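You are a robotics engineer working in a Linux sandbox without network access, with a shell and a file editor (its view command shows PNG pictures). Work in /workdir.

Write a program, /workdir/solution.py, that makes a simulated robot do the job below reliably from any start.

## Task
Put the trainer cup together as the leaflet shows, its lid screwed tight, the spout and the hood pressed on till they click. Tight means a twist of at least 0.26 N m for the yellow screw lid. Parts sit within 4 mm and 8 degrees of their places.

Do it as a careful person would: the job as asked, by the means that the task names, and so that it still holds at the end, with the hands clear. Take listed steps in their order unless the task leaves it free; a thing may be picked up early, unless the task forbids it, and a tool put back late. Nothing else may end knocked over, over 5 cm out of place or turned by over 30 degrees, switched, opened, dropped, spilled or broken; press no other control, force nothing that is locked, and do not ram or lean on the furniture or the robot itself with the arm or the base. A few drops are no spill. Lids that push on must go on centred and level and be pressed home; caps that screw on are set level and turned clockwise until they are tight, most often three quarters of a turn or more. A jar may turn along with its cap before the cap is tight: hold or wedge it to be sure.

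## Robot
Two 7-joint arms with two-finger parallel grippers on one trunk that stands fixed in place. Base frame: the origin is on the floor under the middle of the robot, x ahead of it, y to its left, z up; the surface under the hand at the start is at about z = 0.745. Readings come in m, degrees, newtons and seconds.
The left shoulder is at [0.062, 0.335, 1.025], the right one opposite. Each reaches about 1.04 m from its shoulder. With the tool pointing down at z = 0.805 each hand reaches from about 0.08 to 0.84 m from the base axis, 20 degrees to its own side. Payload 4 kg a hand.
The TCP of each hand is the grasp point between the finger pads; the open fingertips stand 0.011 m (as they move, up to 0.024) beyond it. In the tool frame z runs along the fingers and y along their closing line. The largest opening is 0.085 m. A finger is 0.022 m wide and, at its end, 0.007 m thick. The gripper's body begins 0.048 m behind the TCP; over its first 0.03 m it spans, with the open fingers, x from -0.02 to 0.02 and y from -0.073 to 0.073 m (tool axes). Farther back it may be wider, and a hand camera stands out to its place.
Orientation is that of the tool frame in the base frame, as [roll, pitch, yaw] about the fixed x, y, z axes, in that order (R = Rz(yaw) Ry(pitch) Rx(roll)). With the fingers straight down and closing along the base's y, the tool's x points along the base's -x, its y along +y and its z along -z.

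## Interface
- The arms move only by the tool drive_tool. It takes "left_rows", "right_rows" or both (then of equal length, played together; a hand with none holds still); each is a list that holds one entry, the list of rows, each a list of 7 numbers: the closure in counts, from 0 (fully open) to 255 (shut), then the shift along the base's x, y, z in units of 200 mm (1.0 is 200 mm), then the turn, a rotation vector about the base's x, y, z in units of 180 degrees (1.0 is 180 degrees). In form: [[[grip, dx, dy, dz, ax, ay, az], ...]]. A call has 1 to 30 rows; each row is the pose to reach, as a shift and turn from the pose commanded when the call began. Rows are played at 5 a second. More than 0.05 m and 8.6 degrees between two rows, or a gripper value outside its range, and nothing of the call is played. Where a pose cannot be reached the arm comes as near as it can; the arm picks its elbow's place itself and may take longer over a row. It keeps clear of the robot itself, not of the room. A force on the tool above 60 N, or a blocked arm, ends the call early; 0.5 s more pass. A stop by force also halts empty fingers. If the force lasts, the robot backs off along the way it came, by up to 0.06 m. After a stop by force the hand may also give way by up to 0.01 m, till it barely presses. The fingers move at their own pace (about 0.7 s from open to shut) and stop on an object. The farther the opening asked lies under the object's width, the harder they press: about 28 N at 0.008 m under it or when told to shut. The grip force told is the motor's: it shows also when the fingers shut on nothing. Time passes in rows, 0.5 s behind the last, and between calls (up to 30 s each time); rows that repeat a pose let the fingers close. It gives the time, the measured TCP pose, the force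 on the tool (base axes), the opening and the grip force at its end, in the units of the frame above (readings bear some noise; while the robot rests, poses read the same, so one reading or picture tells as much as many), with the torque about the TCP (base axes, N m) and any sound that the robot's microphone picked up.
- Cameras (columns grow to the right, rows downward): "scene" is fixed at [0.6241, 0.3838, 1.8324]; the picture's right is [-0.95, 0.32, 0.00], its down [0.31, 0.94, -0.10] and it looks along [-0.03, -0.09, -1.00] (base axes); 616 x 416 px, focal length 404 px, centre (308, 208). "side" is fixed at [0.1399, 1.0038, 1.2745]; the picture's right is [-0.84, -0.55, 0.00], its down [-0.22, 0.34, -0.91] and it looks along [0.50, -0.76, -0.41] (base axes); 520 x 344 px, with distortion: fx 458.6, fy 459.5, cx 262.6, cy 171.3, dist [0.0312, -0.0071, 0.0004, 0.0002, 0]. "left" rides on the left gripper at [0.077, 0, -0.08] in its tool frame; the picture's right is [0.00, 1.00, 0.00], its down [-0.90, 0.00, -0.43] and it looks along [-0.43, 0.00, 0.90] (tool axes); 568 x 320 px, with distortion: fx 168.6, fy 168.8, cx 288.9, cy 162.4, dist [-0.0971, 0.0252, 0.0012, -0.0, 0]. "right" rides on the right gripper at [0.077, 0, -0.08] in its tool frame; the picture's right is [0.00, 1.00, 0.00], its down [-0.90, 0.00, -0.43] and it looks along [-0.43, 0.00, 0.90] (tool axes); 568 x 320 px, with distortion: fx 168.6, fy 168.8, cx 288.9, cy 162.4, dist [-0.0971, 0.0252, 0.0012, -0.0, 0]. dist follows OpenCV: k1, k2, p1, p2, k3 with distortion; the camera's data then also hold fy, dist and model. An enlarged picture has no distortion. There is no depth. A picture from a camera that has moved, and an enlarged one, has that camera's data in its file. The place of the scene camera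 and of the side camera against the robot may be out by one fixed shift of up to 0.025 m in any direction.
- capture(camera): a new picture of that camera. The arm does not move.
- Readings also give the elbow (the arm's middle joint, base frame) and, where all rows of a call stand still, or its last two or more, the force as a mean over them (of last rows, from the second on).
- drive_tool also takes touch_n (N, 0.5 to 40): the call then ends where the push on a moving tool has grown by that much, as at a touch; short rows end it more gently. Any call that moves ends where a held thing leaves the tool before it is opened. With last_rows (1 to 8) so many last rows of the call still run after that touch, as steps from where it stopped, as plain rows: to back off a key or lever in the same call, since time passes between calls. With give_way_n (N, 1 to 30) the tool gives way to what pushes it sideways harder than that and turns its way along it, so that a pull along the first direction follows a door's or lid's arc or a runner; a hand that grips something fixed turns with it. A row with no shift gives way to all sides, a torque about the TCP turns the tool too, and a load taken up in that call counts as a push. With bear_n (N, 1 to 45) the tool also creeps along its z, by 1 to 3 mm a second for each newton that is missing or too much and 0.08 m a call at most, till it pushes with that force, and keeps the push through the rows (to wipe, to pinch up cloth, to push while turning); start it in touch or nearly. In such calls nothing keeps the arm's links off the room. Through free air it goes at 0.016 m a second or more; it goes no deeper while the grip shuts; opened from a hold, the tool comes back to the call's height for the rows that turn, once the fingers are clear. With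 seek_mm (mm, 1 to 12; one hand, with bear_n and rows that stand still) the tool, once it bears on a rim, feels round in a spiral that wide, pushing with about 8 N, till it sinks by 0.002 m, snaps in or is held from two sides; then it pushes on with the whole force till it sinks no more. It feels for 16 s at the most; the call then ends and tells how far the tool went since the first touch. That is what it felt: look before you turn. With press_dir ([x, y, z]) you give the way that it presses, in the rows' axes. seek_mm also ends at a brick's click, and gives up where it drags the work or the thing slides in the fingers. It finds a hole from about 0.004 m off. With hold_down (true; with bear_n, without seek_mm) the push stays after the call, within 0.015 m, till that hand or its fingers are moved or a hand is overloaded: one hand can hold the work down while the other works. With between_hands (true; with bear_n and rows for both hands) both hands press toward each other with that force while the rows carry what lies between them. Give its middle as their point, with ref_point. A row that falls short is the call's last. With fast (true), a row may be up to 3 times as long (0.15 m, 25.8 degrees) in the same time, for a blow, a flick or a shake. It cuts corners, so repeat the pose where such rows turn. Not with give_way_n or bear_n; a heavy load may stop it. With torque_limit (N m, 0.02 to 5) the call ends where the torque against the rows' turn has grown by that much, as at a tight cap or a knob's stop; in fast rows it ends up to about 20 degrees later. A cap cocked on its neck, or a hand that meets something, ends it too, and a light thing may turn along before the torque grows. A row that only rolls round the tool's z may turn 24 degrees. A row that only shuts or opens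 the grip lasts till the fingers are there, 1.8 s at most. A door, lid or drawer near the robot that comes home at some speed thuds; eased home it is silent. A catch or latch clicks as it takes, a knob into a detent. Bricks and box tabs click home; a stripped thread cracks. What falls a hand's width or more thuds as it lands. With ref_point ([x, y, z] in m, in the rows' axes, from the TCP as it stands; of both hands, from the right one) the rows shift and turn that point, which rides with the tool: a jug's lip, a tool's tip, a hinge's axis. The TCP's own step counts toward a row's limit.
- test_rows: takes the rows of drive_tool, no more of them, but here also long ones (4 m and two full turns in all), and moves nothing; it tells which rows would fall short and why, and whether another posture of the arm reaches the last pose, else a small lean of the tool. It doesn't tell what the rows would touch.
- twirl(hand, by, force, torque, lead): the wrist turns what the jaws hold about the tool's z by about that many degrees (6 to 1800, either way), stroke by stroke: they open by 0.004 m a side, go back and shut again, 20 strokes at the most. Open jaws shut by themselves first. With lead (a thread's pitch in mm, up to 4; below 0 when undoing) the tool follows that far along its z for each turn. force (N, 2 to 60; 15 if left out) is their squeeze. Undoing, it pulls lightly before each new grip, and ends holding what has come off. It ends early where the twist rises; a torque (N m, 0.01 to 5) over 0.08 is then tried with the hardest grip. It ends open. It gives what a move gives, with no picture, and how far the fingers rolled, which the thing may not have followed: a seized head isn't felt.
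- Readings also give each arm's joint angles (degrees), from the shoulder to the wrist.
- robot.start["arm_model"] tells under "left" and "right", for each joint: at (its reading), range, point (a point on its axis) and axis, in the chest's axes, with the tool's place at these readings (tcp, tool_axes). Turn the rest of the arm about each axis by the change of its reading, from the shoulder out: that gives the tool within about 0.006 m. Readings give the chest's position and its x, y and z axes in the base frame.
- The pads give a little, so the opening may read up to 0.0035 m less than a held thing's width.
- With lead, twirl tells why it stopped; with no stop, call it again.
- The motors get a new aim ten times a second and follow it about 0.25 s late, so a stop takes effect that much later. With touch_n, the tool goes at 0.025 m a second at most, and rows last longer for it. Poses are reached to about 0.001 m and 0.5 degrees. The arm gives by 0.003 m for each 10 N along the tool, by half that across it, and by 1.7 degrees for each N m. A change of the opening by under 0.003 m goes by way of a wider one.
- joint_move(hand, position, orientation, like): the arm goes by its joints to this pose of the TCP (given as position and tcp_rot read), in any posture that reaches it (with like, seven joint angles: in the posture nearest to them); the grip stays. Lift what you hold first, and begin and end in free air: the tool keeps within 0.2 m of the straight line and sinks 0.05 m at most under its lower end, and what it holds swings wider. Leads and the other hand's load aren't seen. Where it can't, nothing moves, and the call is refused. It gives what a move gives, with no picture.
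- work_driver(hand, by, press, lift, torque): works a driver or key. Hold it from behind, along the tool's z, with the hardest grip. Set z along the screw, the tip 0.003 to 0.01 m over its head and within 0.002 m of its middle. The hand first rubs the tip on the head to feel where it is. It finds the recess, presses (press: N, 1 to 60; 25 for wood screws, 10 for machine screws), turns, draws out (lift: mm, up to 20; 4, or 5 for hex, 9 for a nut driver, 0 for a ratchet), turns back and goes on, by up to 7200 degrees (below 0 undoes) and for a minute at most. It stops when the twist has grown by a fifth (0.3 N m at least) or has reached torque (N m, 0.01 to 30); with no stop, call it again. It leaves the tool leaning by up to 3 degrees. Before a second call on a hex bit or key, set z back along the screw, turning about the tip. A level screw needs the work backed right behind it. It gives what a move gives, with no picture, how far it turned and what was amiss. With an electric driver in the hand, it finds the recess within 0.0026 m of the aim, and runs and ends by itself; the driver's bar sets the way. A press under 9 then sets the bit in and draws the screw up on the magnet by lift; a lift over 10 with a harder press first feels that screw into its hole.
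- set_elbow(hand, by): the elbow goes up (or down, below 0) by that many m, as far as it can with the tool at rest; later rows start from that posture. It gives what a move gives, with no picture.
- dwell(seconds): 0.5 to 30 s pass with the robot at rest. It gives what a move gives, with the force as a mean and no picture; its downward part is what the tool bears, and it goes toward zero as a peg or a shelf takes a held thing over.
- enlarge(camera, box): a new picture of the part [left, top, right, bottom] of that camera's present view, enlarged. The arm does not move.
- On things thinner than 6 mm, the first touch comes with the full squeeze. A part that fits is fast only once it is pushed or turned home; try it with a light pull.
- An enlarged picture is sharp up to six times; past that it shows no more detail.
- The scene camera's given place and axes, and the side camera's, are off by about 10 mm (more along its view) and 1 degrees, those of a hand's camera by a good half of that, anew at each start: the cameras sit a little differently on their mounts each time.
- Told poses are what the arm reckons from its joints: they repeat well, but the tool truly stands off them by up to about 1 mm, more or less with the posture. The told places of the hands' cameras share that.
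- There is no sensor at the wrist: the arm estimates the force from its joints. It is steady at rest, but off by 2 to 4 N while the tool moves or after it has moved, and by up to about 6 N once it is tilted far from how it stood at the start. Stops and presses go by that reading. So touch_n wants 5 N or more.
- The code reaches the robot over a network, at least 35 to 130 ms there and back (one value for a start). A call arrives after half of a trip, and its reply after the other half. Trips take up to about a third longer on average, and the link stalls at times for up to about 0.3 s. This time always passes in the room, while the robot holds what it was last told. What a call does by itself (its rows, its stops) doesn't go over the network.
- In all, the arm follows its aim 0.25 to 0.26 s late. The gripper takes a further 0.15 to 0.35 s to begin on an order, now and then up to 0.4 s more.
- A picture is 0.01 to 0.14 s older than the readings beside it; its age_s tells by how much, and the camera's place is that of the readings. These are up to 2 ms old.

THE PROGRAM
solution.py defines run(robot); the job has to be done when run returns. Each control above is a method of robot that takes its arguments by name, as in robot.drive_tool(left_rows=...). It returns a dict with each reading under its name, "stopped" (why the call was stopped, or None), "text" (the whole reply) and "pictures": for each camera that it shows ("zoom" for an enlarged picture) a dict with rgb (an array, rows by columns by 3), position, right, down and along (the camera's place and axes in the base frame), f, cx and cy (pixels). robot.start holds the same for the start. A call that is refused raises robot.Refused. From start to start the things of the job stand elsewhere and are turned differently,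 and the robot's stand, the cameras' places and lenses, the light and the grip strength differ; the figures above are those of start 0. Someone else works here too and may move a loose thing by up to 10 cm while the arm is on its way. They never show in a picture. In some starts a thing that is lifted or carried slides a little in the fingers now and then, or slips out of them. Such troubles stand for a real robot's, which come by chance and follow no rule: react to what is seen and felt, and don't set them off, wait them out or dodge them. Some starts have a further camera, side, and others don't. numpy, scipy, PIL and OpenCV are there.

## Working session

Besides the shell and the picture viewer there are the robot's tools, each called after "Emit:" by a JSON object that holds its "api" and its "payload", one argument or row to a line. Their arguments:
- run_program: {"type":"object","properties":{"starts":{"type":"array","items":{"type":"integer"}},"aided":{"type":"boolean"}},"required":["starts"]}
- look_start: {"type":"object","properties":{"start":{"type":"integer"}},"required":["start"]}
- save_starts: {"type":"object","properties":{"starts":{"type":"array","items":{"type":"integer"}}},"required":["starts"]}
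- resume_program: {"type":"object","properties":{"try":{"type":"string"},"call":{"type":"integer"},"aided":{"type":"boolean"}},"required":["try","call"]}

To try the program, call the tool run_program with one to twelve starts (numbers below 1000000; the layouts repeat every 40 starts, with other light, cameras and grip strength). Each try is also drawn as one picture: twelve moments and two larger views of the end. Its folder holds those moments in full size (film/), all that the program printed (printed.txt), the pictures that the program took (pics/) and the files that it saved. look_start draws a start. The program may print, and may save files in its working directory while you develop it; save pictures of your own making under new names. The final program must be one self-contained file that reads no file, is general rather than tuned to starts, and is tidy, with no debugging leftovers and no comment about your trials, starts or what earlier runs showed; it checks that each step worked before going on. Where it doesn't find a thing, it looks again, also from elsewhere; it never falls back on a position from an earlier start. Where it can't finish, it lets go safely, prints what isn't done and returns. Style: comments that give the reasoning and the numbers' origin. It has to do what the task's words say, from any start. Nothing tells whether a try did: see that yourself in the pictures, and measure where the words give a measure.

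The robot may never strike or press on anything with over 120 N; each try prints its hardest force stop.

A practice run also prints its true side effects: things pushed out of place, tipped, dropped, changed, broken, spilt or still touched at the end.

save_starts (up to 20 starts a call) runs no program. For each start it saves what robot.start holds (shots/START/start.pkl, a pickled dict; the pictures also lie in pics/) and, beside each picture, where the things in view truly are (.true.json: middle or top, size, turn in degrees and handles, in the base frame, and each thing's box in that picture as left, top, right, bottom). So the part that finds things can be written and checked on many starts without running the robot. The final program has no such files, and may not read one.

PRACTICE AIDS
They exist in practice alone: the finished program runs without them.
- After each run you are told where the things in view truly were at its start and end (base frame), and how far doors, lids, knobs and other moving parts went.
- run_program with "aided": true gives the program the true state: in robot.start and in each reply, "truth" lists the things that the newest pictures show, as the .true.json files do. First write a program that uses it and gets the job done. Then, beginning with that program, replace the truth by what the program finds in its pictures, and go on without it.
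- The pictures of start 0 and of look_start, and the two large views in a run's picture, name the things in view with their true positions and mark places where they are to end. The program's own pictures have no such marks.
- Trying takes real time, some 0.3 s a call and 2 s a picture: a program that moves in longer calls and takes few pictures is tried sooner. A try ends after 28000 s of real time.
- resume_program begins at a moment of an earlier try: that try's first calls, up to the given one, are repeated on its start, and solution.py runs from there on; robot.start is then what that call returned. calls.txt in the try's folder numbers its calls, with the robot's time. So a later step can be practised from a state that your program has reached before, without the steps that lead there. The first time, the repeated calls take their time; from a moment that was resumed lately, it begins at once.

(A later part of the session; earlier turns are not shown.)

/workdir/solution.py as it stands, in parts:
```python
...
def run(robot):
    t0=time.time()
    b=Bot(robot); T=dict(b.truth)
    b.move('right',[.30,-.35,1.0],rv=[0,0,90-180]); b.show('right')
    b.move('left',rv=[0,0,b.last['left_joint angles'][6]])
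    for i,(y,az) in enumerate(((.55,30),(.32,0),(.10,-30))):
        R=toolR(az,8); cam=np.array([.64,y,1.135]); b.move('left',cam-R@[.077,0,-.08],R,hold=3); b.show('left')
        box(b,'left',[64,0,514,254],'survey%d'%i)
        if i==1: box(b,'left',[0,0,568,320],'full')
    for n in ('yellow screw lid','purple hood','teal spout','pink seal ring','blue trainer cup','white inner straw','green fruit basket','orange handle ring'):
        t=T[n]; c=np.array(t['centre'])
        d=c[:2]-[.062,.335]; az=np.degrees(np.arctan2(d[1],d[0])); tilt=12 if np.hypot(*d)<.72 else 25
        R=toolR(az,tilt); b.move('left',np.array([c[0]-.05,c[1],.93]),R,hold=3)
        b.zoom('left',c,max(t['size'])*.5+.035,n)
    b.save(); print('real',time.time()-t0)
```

View /workdir/dev/a.png

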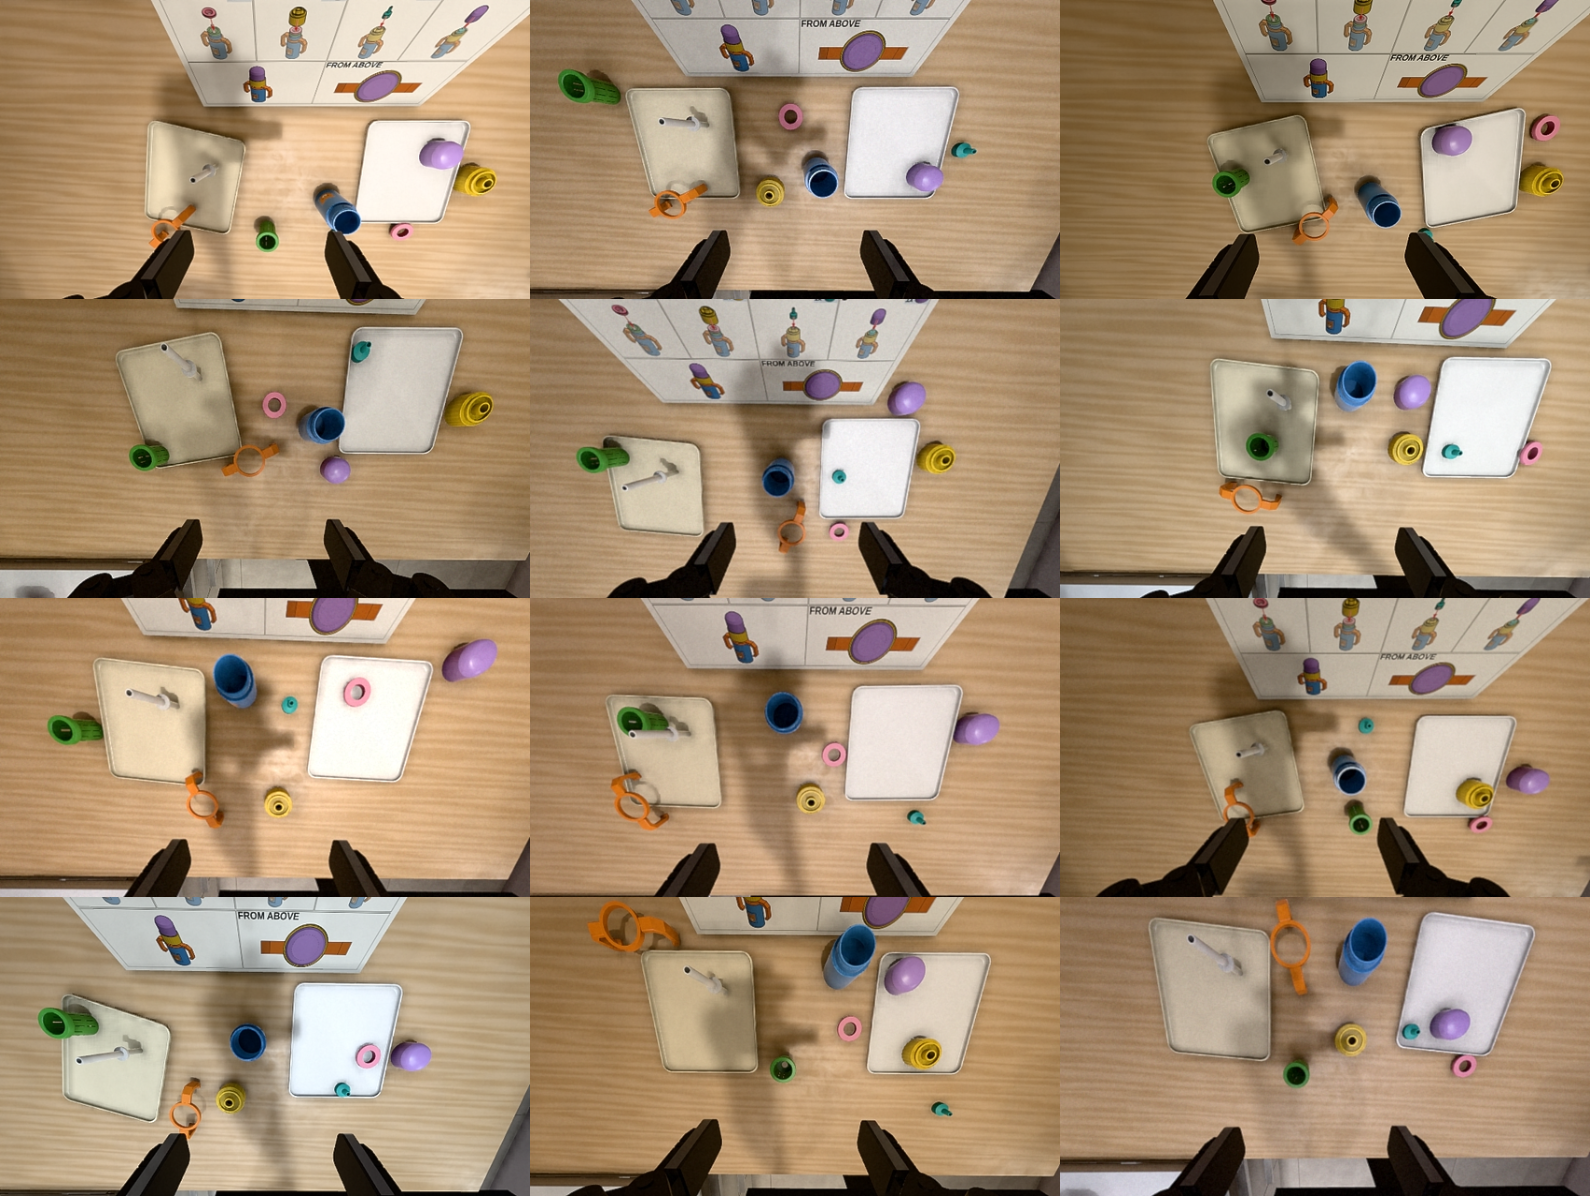

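View /workdir/dev/b.png

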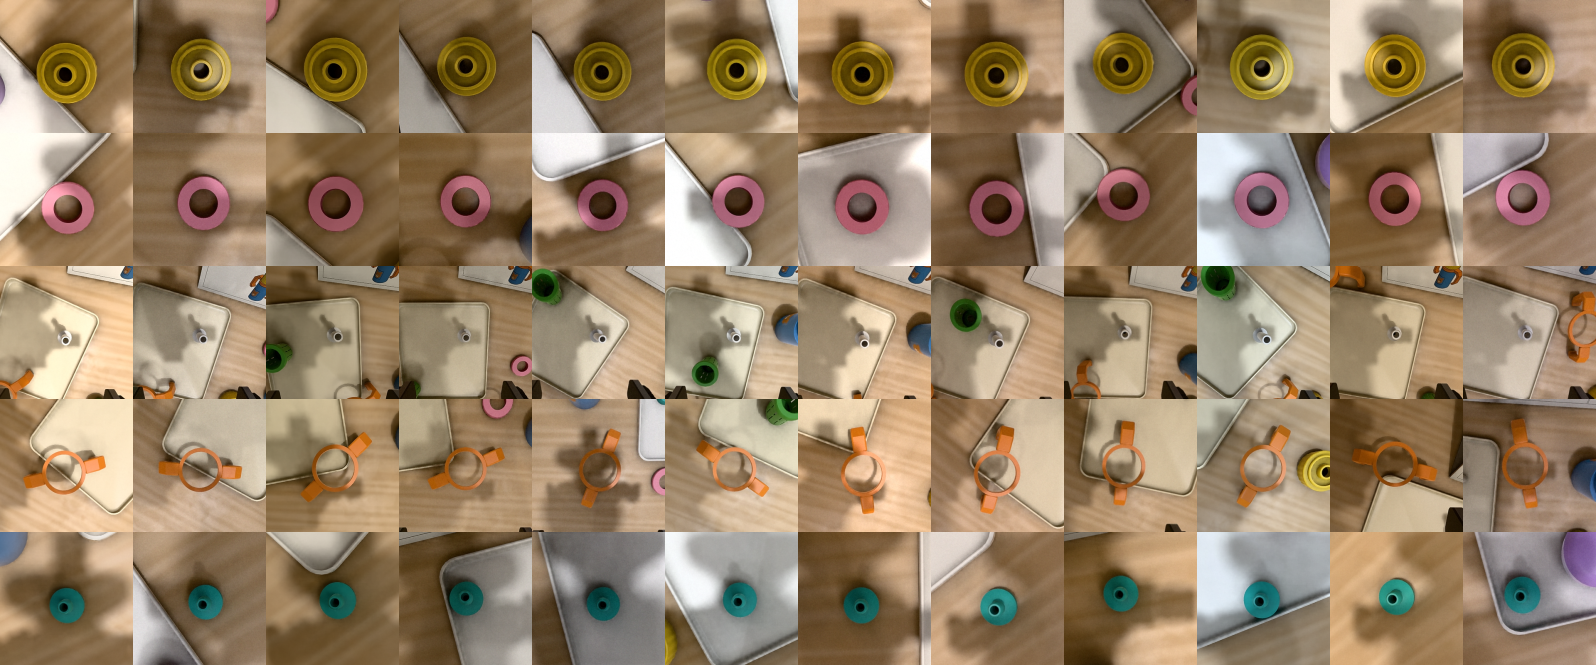

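```bash
cd /workdir; cat > dev/col.py <<'E'
import pickle,cv2,numpy as np,glob
from scipy.spatial.transform import Rotation as Ro
def proj(z,P):
    d=P-z['position']; return np.stack([z['f']*(d@z['right'])/(d@z['along'])+z['cx'],z['f']*(d@z['down'])/(d@z['along'])+z['cy']],-1)
def chroma(rgb):
    l=np.log(cv2.GaussianBlur(rgb.astype('f4'),(0,0),1.0)+8); return np.dstack([l[...,0]-l[...,1],l[...,1]-l[...,2]]),l
W=900; k=200
img=np.full((W,W,3),255,'u1')
def put(c,col):
    u=((c[:,0]+2.2)*k).astype(int).clip(0,W-1); v=((3-c[:,1])*k).astype(int).clip(0,W-1); img[v,u]=col
rng=np.random.default_rng(0)
for f in sorted(glob.glob('runs/008_*/log.pkl')):
    L={l['tag']:l for l in pickle.load(open(f,'rb'))}
    c,l=chroma(L['survey1']['zoom']['rgb']); cc=c.reshape(-1,2); wood=np.median(cc[(cc[:,0]>.08)&(cc[:,1]>.08)],0); print(f[9:16],wood)
    for n,e in L.items():
        c,l=chroma(e['zoom']['rgb']); ok=(l.max(-1)>np.log(8+30))
        g=np.hypot(cv2.Sobel(c[...,0],-1,1,0)+cv2.Sobel(c[...,1],-1,1,0),cv2.Sobel(c[...,0],-1,0,1)+cv2.Sobel(c[...,1],-1,0,1))
        ok&=cv2.dilate(g,np.ones((5,5)))<.45
        i=rng.choice(np.flatnonzero(ok),12000); 
        put(c.reshape(-1,2)[i]-wood+[.24,.31],e['zoom']['rgb'].reshape(-1,3)[i])
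for x in np.arange(-2,2.3,.25): img[::(2 if x==0 else 6),int((x+2.2)*k)]=0; cv2.putText(img,'%.2f'%x,(int((x+2.2)*k),W-5),0,.35,(0,0,0))
for y in np.arange(-1.25,3,.25): img[int((3-y)*k),::(2 if y==0 else 6)]=0; cv2.putText(img,'%.2f'%y,(0,int((3-y)*k)),0,.35,(0,0,0))
cv2.imwrite('dev/a.png',img[...,::-1])
E
python3 dev/col.py
```

```text
start41 [0.19915628 0.29153204]
start42 [0.17944956 0.24514294]
start43 [0.21055794 0.366951  ]
start44 [0.20700121 0.33069754]
start45 [0.17724252 0.24699306]
start47 [0.15216875 0.24443436]
start48 [0.2166872  0.29104042]
start51 [0.2141943  0.27312708]
start53 [0.2185086  0.33075762]
start60 [0.11955547 0.2051611 ]
start61 [0.22449493 0.3453784 ]
start67 [0.1924963 0.2185986]
```

View /workdir/dev/a.png

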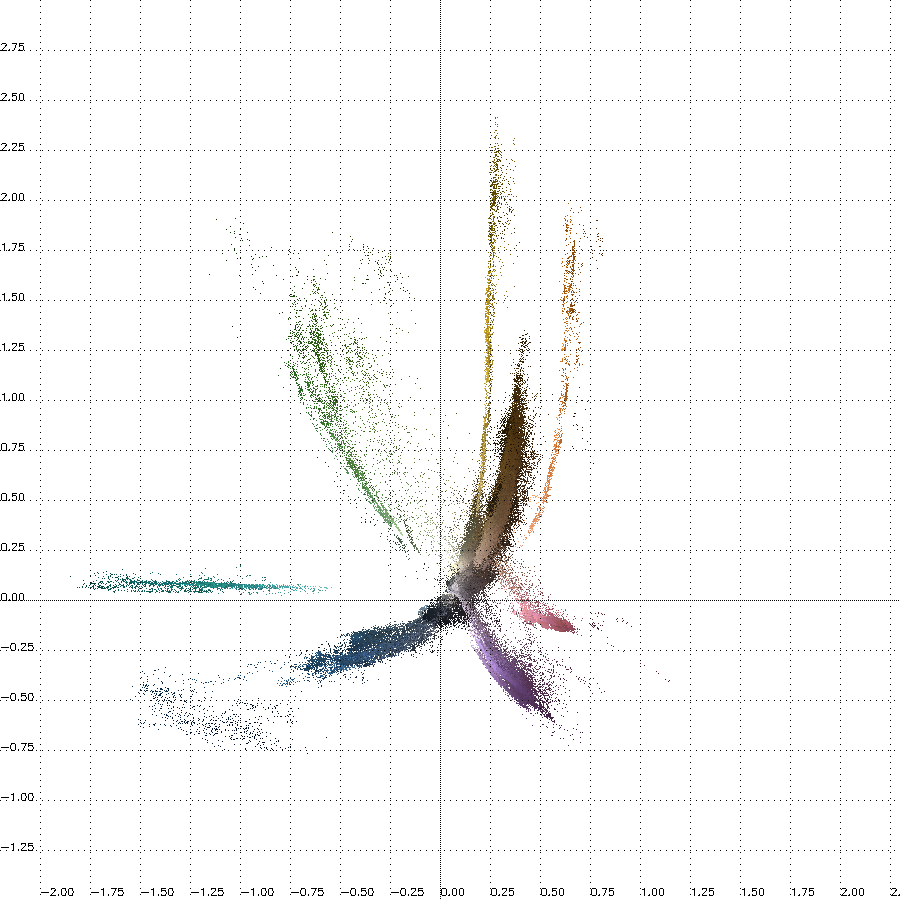

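```bash
cd /workdir; cat > dev/p1_vision.py <<'E'
import cv2
import numpy as np
from scipy.spatial.transform import Rotation

MM = 0.001
TABLE = 0.745                       # the table top, from the robot's data sheet
UP = np.array([0.0, 0.0, 1.0])


class Trouble(Exception):
    """A step that cannot be finished."""


# ---------------------------------------------------------------- poses (4 x 4 matrices)

def pose(position=(0, 0, 0), axes=np.eye(3)):
    T = np.eye(4)
    T[:3, :3], T[:3, 3] = axes, position
    return T


def turn(vector):
    """Rotation matrix of a rotation vector in degrees."""
    return cv2.Rodrigues(np.radians(np.asarray(vector, float)))[0]


def turn_vector(axes):
    return Rotation.from_matrix(axes).as_rotvec(degrees=True)


def moved(T, shift=(0, 0, 0), vector=(0, 0, 0)):
    """T shifted, and turned about its own origin, both in the outer frame's axes."""
    return pose(T[:3, 3] + shift, turn(vector) @ T[:3, :3])


def carry(T, points):
    return np.asarray(points) @ T[:3, :3].T + T[:3, 3]


def inverse(T):
    return pose(-T[:3, :3].T @ T[:3, 3], T[:3, :3].T)


def heading(vector):
    return np.degrees(np.arctan2(vector[1], vector[0]))


def lean(T):
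    """Degrees between a thing's axis and the vertical."""
    return np.degrees(np.arccos(np.clip(T[2, 2], -1, 1)))


def wrap(angle, period=360):
    return (angle + period / 2) % period - period / 2


def tool_axes(bearing, tilt=0.0):
    """Fingers down with the camera toward `bearing`, then swung out that way by `tilt`."""
    return turn([0, 0, bearing]) @ turn([0, -tilt, 0]) @ np.diag([1.0, -1.0, -1.0])


# ---------------------------------------------------------------- the parts

def circles(*profile):
    """Points on coaxial circles, each given as (radius, height) in mm."""
    a = np.linspace(0, 2 * np.pi, 60, endpoint=False)
    return np.vstack([np.c_[r * np.cos(a), r * np.sin(a), np.full_like(a, z)] for r, z in profile]) * MM


def handles(*outline):
    """One stretch of both handles: an (x, z) outline in mm, 17 mm wide."""
    return [np.array([(side * x, y, z) for x, z in outline for y in (-8.5, 8.5)]) * MM for side in (1, -1)]


class Part:
    """A part as convex pieces about its z axis, with its foot at z = 0."""

    def __init__(self, name, colour, pieces, bore=None, grip=None):
        self.name, self.pieces, self.bore = name, pieces, bore
        self.colour = None if colour is None else np.array(colour, float)
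        self.points = np.vstack(pieces)
        self.height = self.points[:, 2].max()
        self.radius = np.hypot(*self.points[:, :2].T).max()
        self.middle = UP * self.height / 2
        if grip:
            self.width, self.tips = np.array(grip) * MM


CUP = Part("cup", [(-.16, -.06), (-2.5, -.25), (-2.5, -1.5), (-.16, -1.5)],
           [circles((28.2, 0), (29, 1), (29, 86.2), (28, 87)), circles((24, 87), (24, 108))], grip=(49, 92))
RING = Part("handle ring", [(.32, .13), (.38, .4), (.45, .75), (.47, 3), (1.3, 3), (1.3, .3)],
            [circles((30, 48), (30, 55)), *handles((29, 48), (29, 56), (50, 56), (60, 46), (47, 48)),
             *handles((52, 43), (60, 46), (60, 9), (52, 11)), *handles((60, 9), (52, 0), (43, 0), (43, 7), (52, 11))],
            bore=[circles((25.3, 48)), circles((25.3, 55))], grip=(60, 48))
BASKET = Part("fruit basket", [(-.06, .25), (-1.8, .6), (-1.8, 3), (-.06, 3)],
              [circles((17.5, 0), (19, 1.5), (19, 53)), circles((24, 53), (24, 62.3), (23.3, 63))], grip=(48, 54))
STRAW = Part("straw", None, [circles((5.7, 0), (5.7, 129)), circles((12, 48), (12, 52))], grip=(11.5, 111))
SEAL = Part("seal ring", [(.2, .03), (.24, -.17), (1.3, -.65), (1.3, .1), (.5, .1)],
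            [circles((15.3, 0), (16.3, 1), (16.3, 6)), circles((24, 6), (24, 12))],
            bore=[circles((13, 0)), circles((13, 12))], grip=(48, 6))
LID = Part("screw lid", [(-.02, .5), (.15, .5), (.24, .95), (.29, 1.35), (.38, 1.6), (.38, 3.5), (-.02, 3.5)],
           [circles((29.2, 0), (29.2, 30.3), (28.5, 31)), circles((24, 31), (24, 37)), circles((10.5, 37), (10.5, 44))],
           grip=(59, 13))
SPOUT = Part("spout", [(-.3, -.04), (-3, -.15), (-3, .4), (-.3, .15)],
             [circles((14.2, 0), (14.2, 14), (5.5, 19)), circles((5, 19), (4, 36))], grip=(28.5, 7))
HOOD = Part("hood", [(.0, -.15), (.2, -.15), (1.1, -.6), (1.1, -1.5), (.0, -1.5)],
            [circles((27, 0), (27, 31), (24.5, 39), (17, 44.5), (1, 46))], grip=(54, 15))
PARTS = [CUP, RING, BASKET, STRAW, SEAL, LID, SPOUT, HOOD]
WOOD = np.array([0.18, 0.27])       # the table's colour where white is (0, 0)


# ---------------------------------------------------------------- pictures

def sample(image, uv):
    uv = np.asarray(uv, np.float32)
    return cv2.remap(image, uv[..., 0], uv[..., 1], cv2.INTER_LINEAR, borderMode=cv2.BORDER_REPLICATE)


def hull(uv):
    """Indices of the convex hull's corners, its sides and their outward normals."""
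    corners = cv2.convexHull(uv.astype(np.float32), returnPoints=False)[:, 0]
    sides = np.roll(uv[corners], -1, 0) - uv[corners]
    normals = sides[:, ::-1] * (1, -1) / np.maximum(np.hypot(*sides.T), 1e-9)[:, None]
    return corners, sides, normals


def outside_by(uv, region):
    """Pixels by which points lie outside the convex hull of `region`; below 0 inside it."""
    corners, _, normals = hull(region)
    return (uv @ normals.T - (region[corners] * normals).sum(1)).max(1)


class Camera:
    """A hand camera's errors: how it sits on its mount, and its colour cast."""

    def __init__(self):
        self.mount = np.zeros(6)    # shift (m) and turn (degrees), in the camera's axes
        self.cast = np.zeros(2)


class View:
    """One enlarged, and so undistorted, picture of a hand camera."""

    def __init__(self, picture, camera):
        self.camera = camera
        axes = np.column_stack([picture[k] for k in ("right", "down", "along")])
        self.told = pose(picture["position"], Rotation.from_matrix(axes).as_matrix())
        self.f, self.centre = picture["f"], np.array([picture["cx"], picture["cy"]]) - 0.5
        self.rgb = cv2.GaussianBlur(picture["rgb"].astype(np.float32), (0, 0), 0.9)
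        self.size = np.array(self.rgb.shape[1::-1])
        self.masks = {}

    def place(self, mount=None):
        mount = self.camera.mount if mount is None else mount
        return self.told @ pose(mount[:3], turn(mount[3:]))

    def project(self, points, place=None):
        place = self.place() if place is None else place
        local = (points - place[:3, 3]) @ place[:3, :3]
        return local[..., :2] / np.maximum(local[..., 2:], 0.01) * self.f + self.centre

    def point_at(self, uv, height):
        """Where a pixel's ray meets the level plane at that height."""
        place = self.place()
        ray = place[:3, :3] @ np.append((np.asarray(uv) - self.centre) / self.f, 1)
        return place[:3, 3] + ray * (height - place[2, 3]) / min(ray[2], -1e-3)

    def shows(self, uv, border=0):
        return ((uv >= border) & (uv <= self.size - 1 - border)).all(-1)

    def chroma(self):
        """log(R/G) and log(G/B): a colour that shade and exposure hardly change."""
        light = np.log(self.rgb + 8)
        return (light[..., :2] - light[..., 1:] - self.camera.cast).astype(np.float32)

    def mask(self, part):
        """1 where the picture has the part's colour."""
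        if part not in self.masks:
            table = np.zeros((800, 800), np.uint8)
            cv2.fillPoly(table, [np.int32((part.colour + 4) * 100)], 1)
            a, b = np.moveaxis(np.clip((self.chroma() + 4) * 100, 0, 799).astype(int), -1, 0)
            self.masks[part] = np.float32(table[b, a] & (self.rgb.max(-1) > 28))
        return self.masks[part]

    def silhouette(self, part, T):
        def filled(points):
            image = np.zeros(self.size[::-1], np.uint8)
            uv = np.int32(np.clip(self.project(carry(T, points)), -2e4, 2e4) * 8)
            return cv2.fillConvexPoly(image, cv2.convexHull(uv), 1, shift=3) > 0
        first, *others = [filled(piece) for piece in part.pieces]
        solid = np.any([first, *others], 0)
        if part.bore:
            hole = filled(part.bore[0]) & filled(part.bore[1])
            solid &= ~hole | (np.any(others, 0) if part is RING else False)
        return solid

    def outline(self, part, T, place, hidden):
        """Points of the part (in its own frame) on its outline, their pixels and outward normals."""
        flat = [self.project(carry(T, piece), place) for piece in part.pieces]
        bore = [self.project(carry(T, piece), place) for piece in part.bore or []]
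        found = []
        for i, (piece, uv) in enumerate(zip(part.pieces + (part.bore or []), flat + bore)):
            corners, sides, normals = hull(uv)
            ends = np.cumsum(np.hypot(*sides.T))
            along = np.linspace(0, ends[-1], int(np.clip(ends[-1] / 4, 12, 150)), endpoint=False)
            k = np.searchsorted(ends, along, "right")
            share = (1 - (ends[k] - along) / np.hypot(*sides[k].T))[:, None]
            points = piece[corners[k]] * (1 - share) + piece[np.roll(corners, -1)[k]] * share
            pixels, normals = self.project(carry(T, points), place), normals[k]
            keep = self.shows(pixels, 3)
            if i < len(flat):
                covers = flat[:i] + flat[i + 1:]
            else:
                normals, covers = -normals, flat[1:] if part is RING else []
                keep &= outside_by(pixels, bore[1 - (i - len(flat))]) < 0
            for region in covers:
                keep &= outside_by(pixels + normals, region) > 0.3
            for region in hidden:
                keep &= outside_by(pixels, self.project(region, place)) > 4
            found.append((points[keep], pixels[keep], normals[keep]))
        return [np.vstack(column) for column in zip(*found)]

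    def edges(self, part, pixels, normals, reach):
        """How far along each normal the part's true edge lies, and whether there is one.

        The colour picks the right edge; the steepest change of light then places it, which
        blur and the colour limits do not bias.
        """
        steps = np.arange(-reach - 3, reach + 4)
        at = pixels[:, None] + normals[:, None] * steps[:, None]
        light = sample(self.rgb, at)
        slope = np.linalg.norm(light[:, 2:] - light[:, :-2], axis=-1)
        score = slope[:, 2:-2] / (1 + (steps[3:-3] / reach) ** 2)
        score = score * (slope[:, 2:-2] >= np.maximum(slope[:, 1:-3], slope[:, 3:-1]))
        if part.colour is not None:
            own = sample(self.mask(part), at)
            score = score * np.clip(np.maximum(own[:, :-6], own[:, 1:-5]) - own[:, 6:], 0, 1)
        best = score.argmax(1)
        rows = np.arange(len(best))
        before, peak, after = (slope[rows, best + k] for k in (1, 2, 3))
        fraction = 0.5 * (after - before) / np.maximum(2 * peak - before - after, 1e-3)
        return best - reach + np.clip(fraction, -1, 1), score[rows, best] > 3


def fit(scene, spread, reaches=(8, 4, 2, 1)):
    """The unknowns that lay the parts' outlines on the edges in the pictures.

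    scene(x) lists sightings (view, camera place, part, part's pose, point sets that hide it).
    x starts at 0 and is expected within `spread`; edges are sought within each of `reaches`
    (mm) in turn. Returns x and, for each sighting, the share of its outline that fits.
    """
    spread = np.asarray(spread, float)
    x = np.zeros(len(spread))
    for reach in reaches:
        matches = []
        for view, place, part, T, hidden in scene(x):
            pixel = max((carry(T, part.middle) - place[:3, 3]) @ place[:3, 2], 0.03) / view.f
            points, pixels, normals = view.outline(part, T, place, hidden)
            offset, seen = np.zeros(0), np.zeros(0, bool)
            if len(points):
                offset, seen = view.edges(part, pixels, normals, int(max(3, reach * MM / pixel)))
            # An edge is good to half a pixel, and a shape to 0.15 mm.
            sigma = np.hypot(0.5, 0.15 * MM / pixel)
            goal = (pixels * normals).sum(1) + offset
            matches.append((points[seen], normals[seen], goal[seen], sigma, len(points),
                            max(1.5, 0.25 * reach * MM / pixel / sigma)))

        def misses(x):
            return [((view.project(carry(T, points), place) * normals).sum(1) - goal) / sigma
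                    for (view, place, _, T, _), (points, normals, goal, sigma, _, _) in zip(scene(x), matches)]

        # Neighbouring edge points err alike, so a whole outline counts as 30 points at most.
        worth = np.concatenate([np.full(len(m[0]), 30 / max(m[4], 30)) for m in matches])
        scale = np.concatenate([np.full(len(m[0]), m[5]) for m in matches])
        miss = np.concatenate(misses(x))
        J = np.column_stack([(np.concatenate(misses(x + step)) - miss) / 1e-3 for step in np.diag(spread) * 1e-3])
        change = np.zeros(len(x))
        for loosen in (4, 3, 2, 1.5, 1, 1):
            weight = worth / (1 + ((miss + J @ change) / (scale * loosen)) ** 2) ** 2
            change = -np.linalg.solve(J.T @ (J * weight[:, None]) + np.eye(len(x)), J.T @ (weight * miss) + x / spread)
        x = x + change * spread
    return x, [np.sum(np.abs(miss) < 2.5) / max(m[4], 20) for miss, m in zip(misses(x), matches)]
E
cat > dev/tools.py <<'E'
import cv2,numpy as np
def overlay(S,view,sights,k=2,crop=None):
    im=cv2.resize(np.clip(view.rgb,0,255).astype('u1'),None,fx=k,fy=k,interpolation=cv2.INTER_CUBIC)
    for v,place,part,T,hidden in sights:
        if v is not view: continue
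        p,uv,n=view.outline(part,T,place,hidden)
        if not len(p): continue
        o,seen=view.edges(part,uv,n,4)
        for q,a,s in zip(uv,o,seen):
            c=(0,255,0) if s and abs(a)<1 else (255,255,0) if s and abs(a)<2.5 else (255,0,0)
            cv2.circle(im,tuple(np.int32(((q+.5)*k-.5)*8)),6,c,-1,cv2.LINE_AA,3)
    return im
def sheet(ims,cols,name='/workdir/dev/a.png'):
    h=max(i.shape[0] for i in ims); w=max(i.shape[1] for i in ims)
    ims=[np.pad(i,((0,h-i.shape[0]),(0,w-i.shape[1]),(0,0))) for i in ims]
    ims+=[ims[0]*0]*(-len(ims)%cols)
    cv2.imwrite(name,np.vstack([np.hstack(ims[i:i+cols]) for i in range(0,len(ims),cols)])[...,::-1])
E
cat > dev/dims.py <<'E'
import pickle,sys,glob; sys.path.insert(0,'dev')
from p1_vision import *
import p1_vision as S
from tools import *
np.set_printoptions(precision=2,suppress=True,linewidth=200)
L6={l['tag']:l for l in pickle.load(open('runs/006_start0/log.pkl','rb'))}
L7={l['tag']:l for l in pickle.load(open('runs/007_start0/log.pkl','rb'))}
cam=Camera(); cam.cast=np.array([.03,.0])
ims=[]
def flat(view,T,half,k=8):
    # unwarp on the plane through the axis that faces the camera
    d=carry(inverse(T),view.place()[:3,3]); d[2]=0; d/=np.linalg.norm(d); ex=np.cross(UP,d)
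    X,Z=np.meshgrid(np.arange(-half[0]*k,half[0]*k+1)/k,np.arange(half[2]*k,half[1]*k-1,-1)/k)
    P=carry(T,(X[...,None]*ex+Z[...,None]*UP)*MM)
    im=np.clip(sample(view.rgb,view.project(P)),0,255).astype('u1')
    for x in range(-100,100,5):
        if abs(x)<=half[0]: im[::(2 if x%10==0 else 5),int((x+half[0])*k)]=255
    for z in range(-10,150,5):
        if half[1]<=z<=half[2]: im[int((half[2]-z)*k),::(2 if z%10==0 else 5)]=255; cv2.putText(im,str(z),(0,int((half[2]-z)*k)),0,.4,(0,0,0))
    return im
for l,part,c,half,k in ((L7['pink seal ring side-90'],SEAL,[.4,.1,1.01],(30,-3,50),8),(L7['yellow screw lid side-90'],LID,[.4,.1,1.01],(33,-3,50),8),(L6['purple hood side'],HOOD,[.4,.12,1.03],(33,-3,50),8),
   (L7['green fruit basket side-90'],BASKET,[.4,.1,1.01],(30,-3,66),7),(L6['blue trainer cup side'],CUP,[.4,.12,1.03],(33,-3,112),4),(L7['white inner straw side0'],STRAW,[.4,.14,1.01],(20,-3,132),4),(L7['orange handle ring side0'],RING,[.4,.14,1.01],(65,-3,62),5)):
    v=View(l['zoom'],cam); T0=pose(np.array(c)-part.middle+[-.001,0,.008])
    sc=lambda x:[(v,v.place(),part,moved(T0,x[:3],x[3:]),[])]
    x,q=fit(sc,[.005,.003,.005,1,3,3],(8,6,4,2,1,1)); print(part.name,x[:3]*1000,x[3:],q)
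    ims.append(flat(v,moved(T0,x[:3],x[3:]),half,k))
sheet(ims[:3],3,'dev/a.png'); 
a=cv2.imread('dev/a.png')[...,::-1]; h=max(i.shape[0] for i in ims[3:]); b=np.hstack([np.pad(i,((0,h-i.shape[0]),(0,0),(0,0))) for i in ims[3:]])
sheet([a,b],1)
E
python3 dev/dims.py
```

```text
seal ring [ 0.42 -3.26  1.43] [0.63 1.1  0.03] [np.float64(0.9202898550724637)]
screw lid [ 0.22 -2.41  0.86] [ 0.76  0.08 -0.02] [np.float64(0.5573770491803278)]
hood [1.13 1.09 0.  ] [ 0.24 -0.2   0.36] [np.float64(0.7666666666666667)]
fruit basket [ 0.76 -6.85  1.44] [ 0.37  0.27 -0.18] [np.float64(0.87248322147651)]
cup [ 0.78 -1.04  0.35] [ 0.82 -0.27 -0.51] [np.float64(0.7764705882352941)]
straw [ 1.4  -0.3   2.48] [ 0.24 -0.06  0.03] [np.float64(0.8467153284671532)]
handle ring [ 2.01 -1.    1.42] [-0.24 -2.38 -1.24] [np.float64(0.46875)]
```

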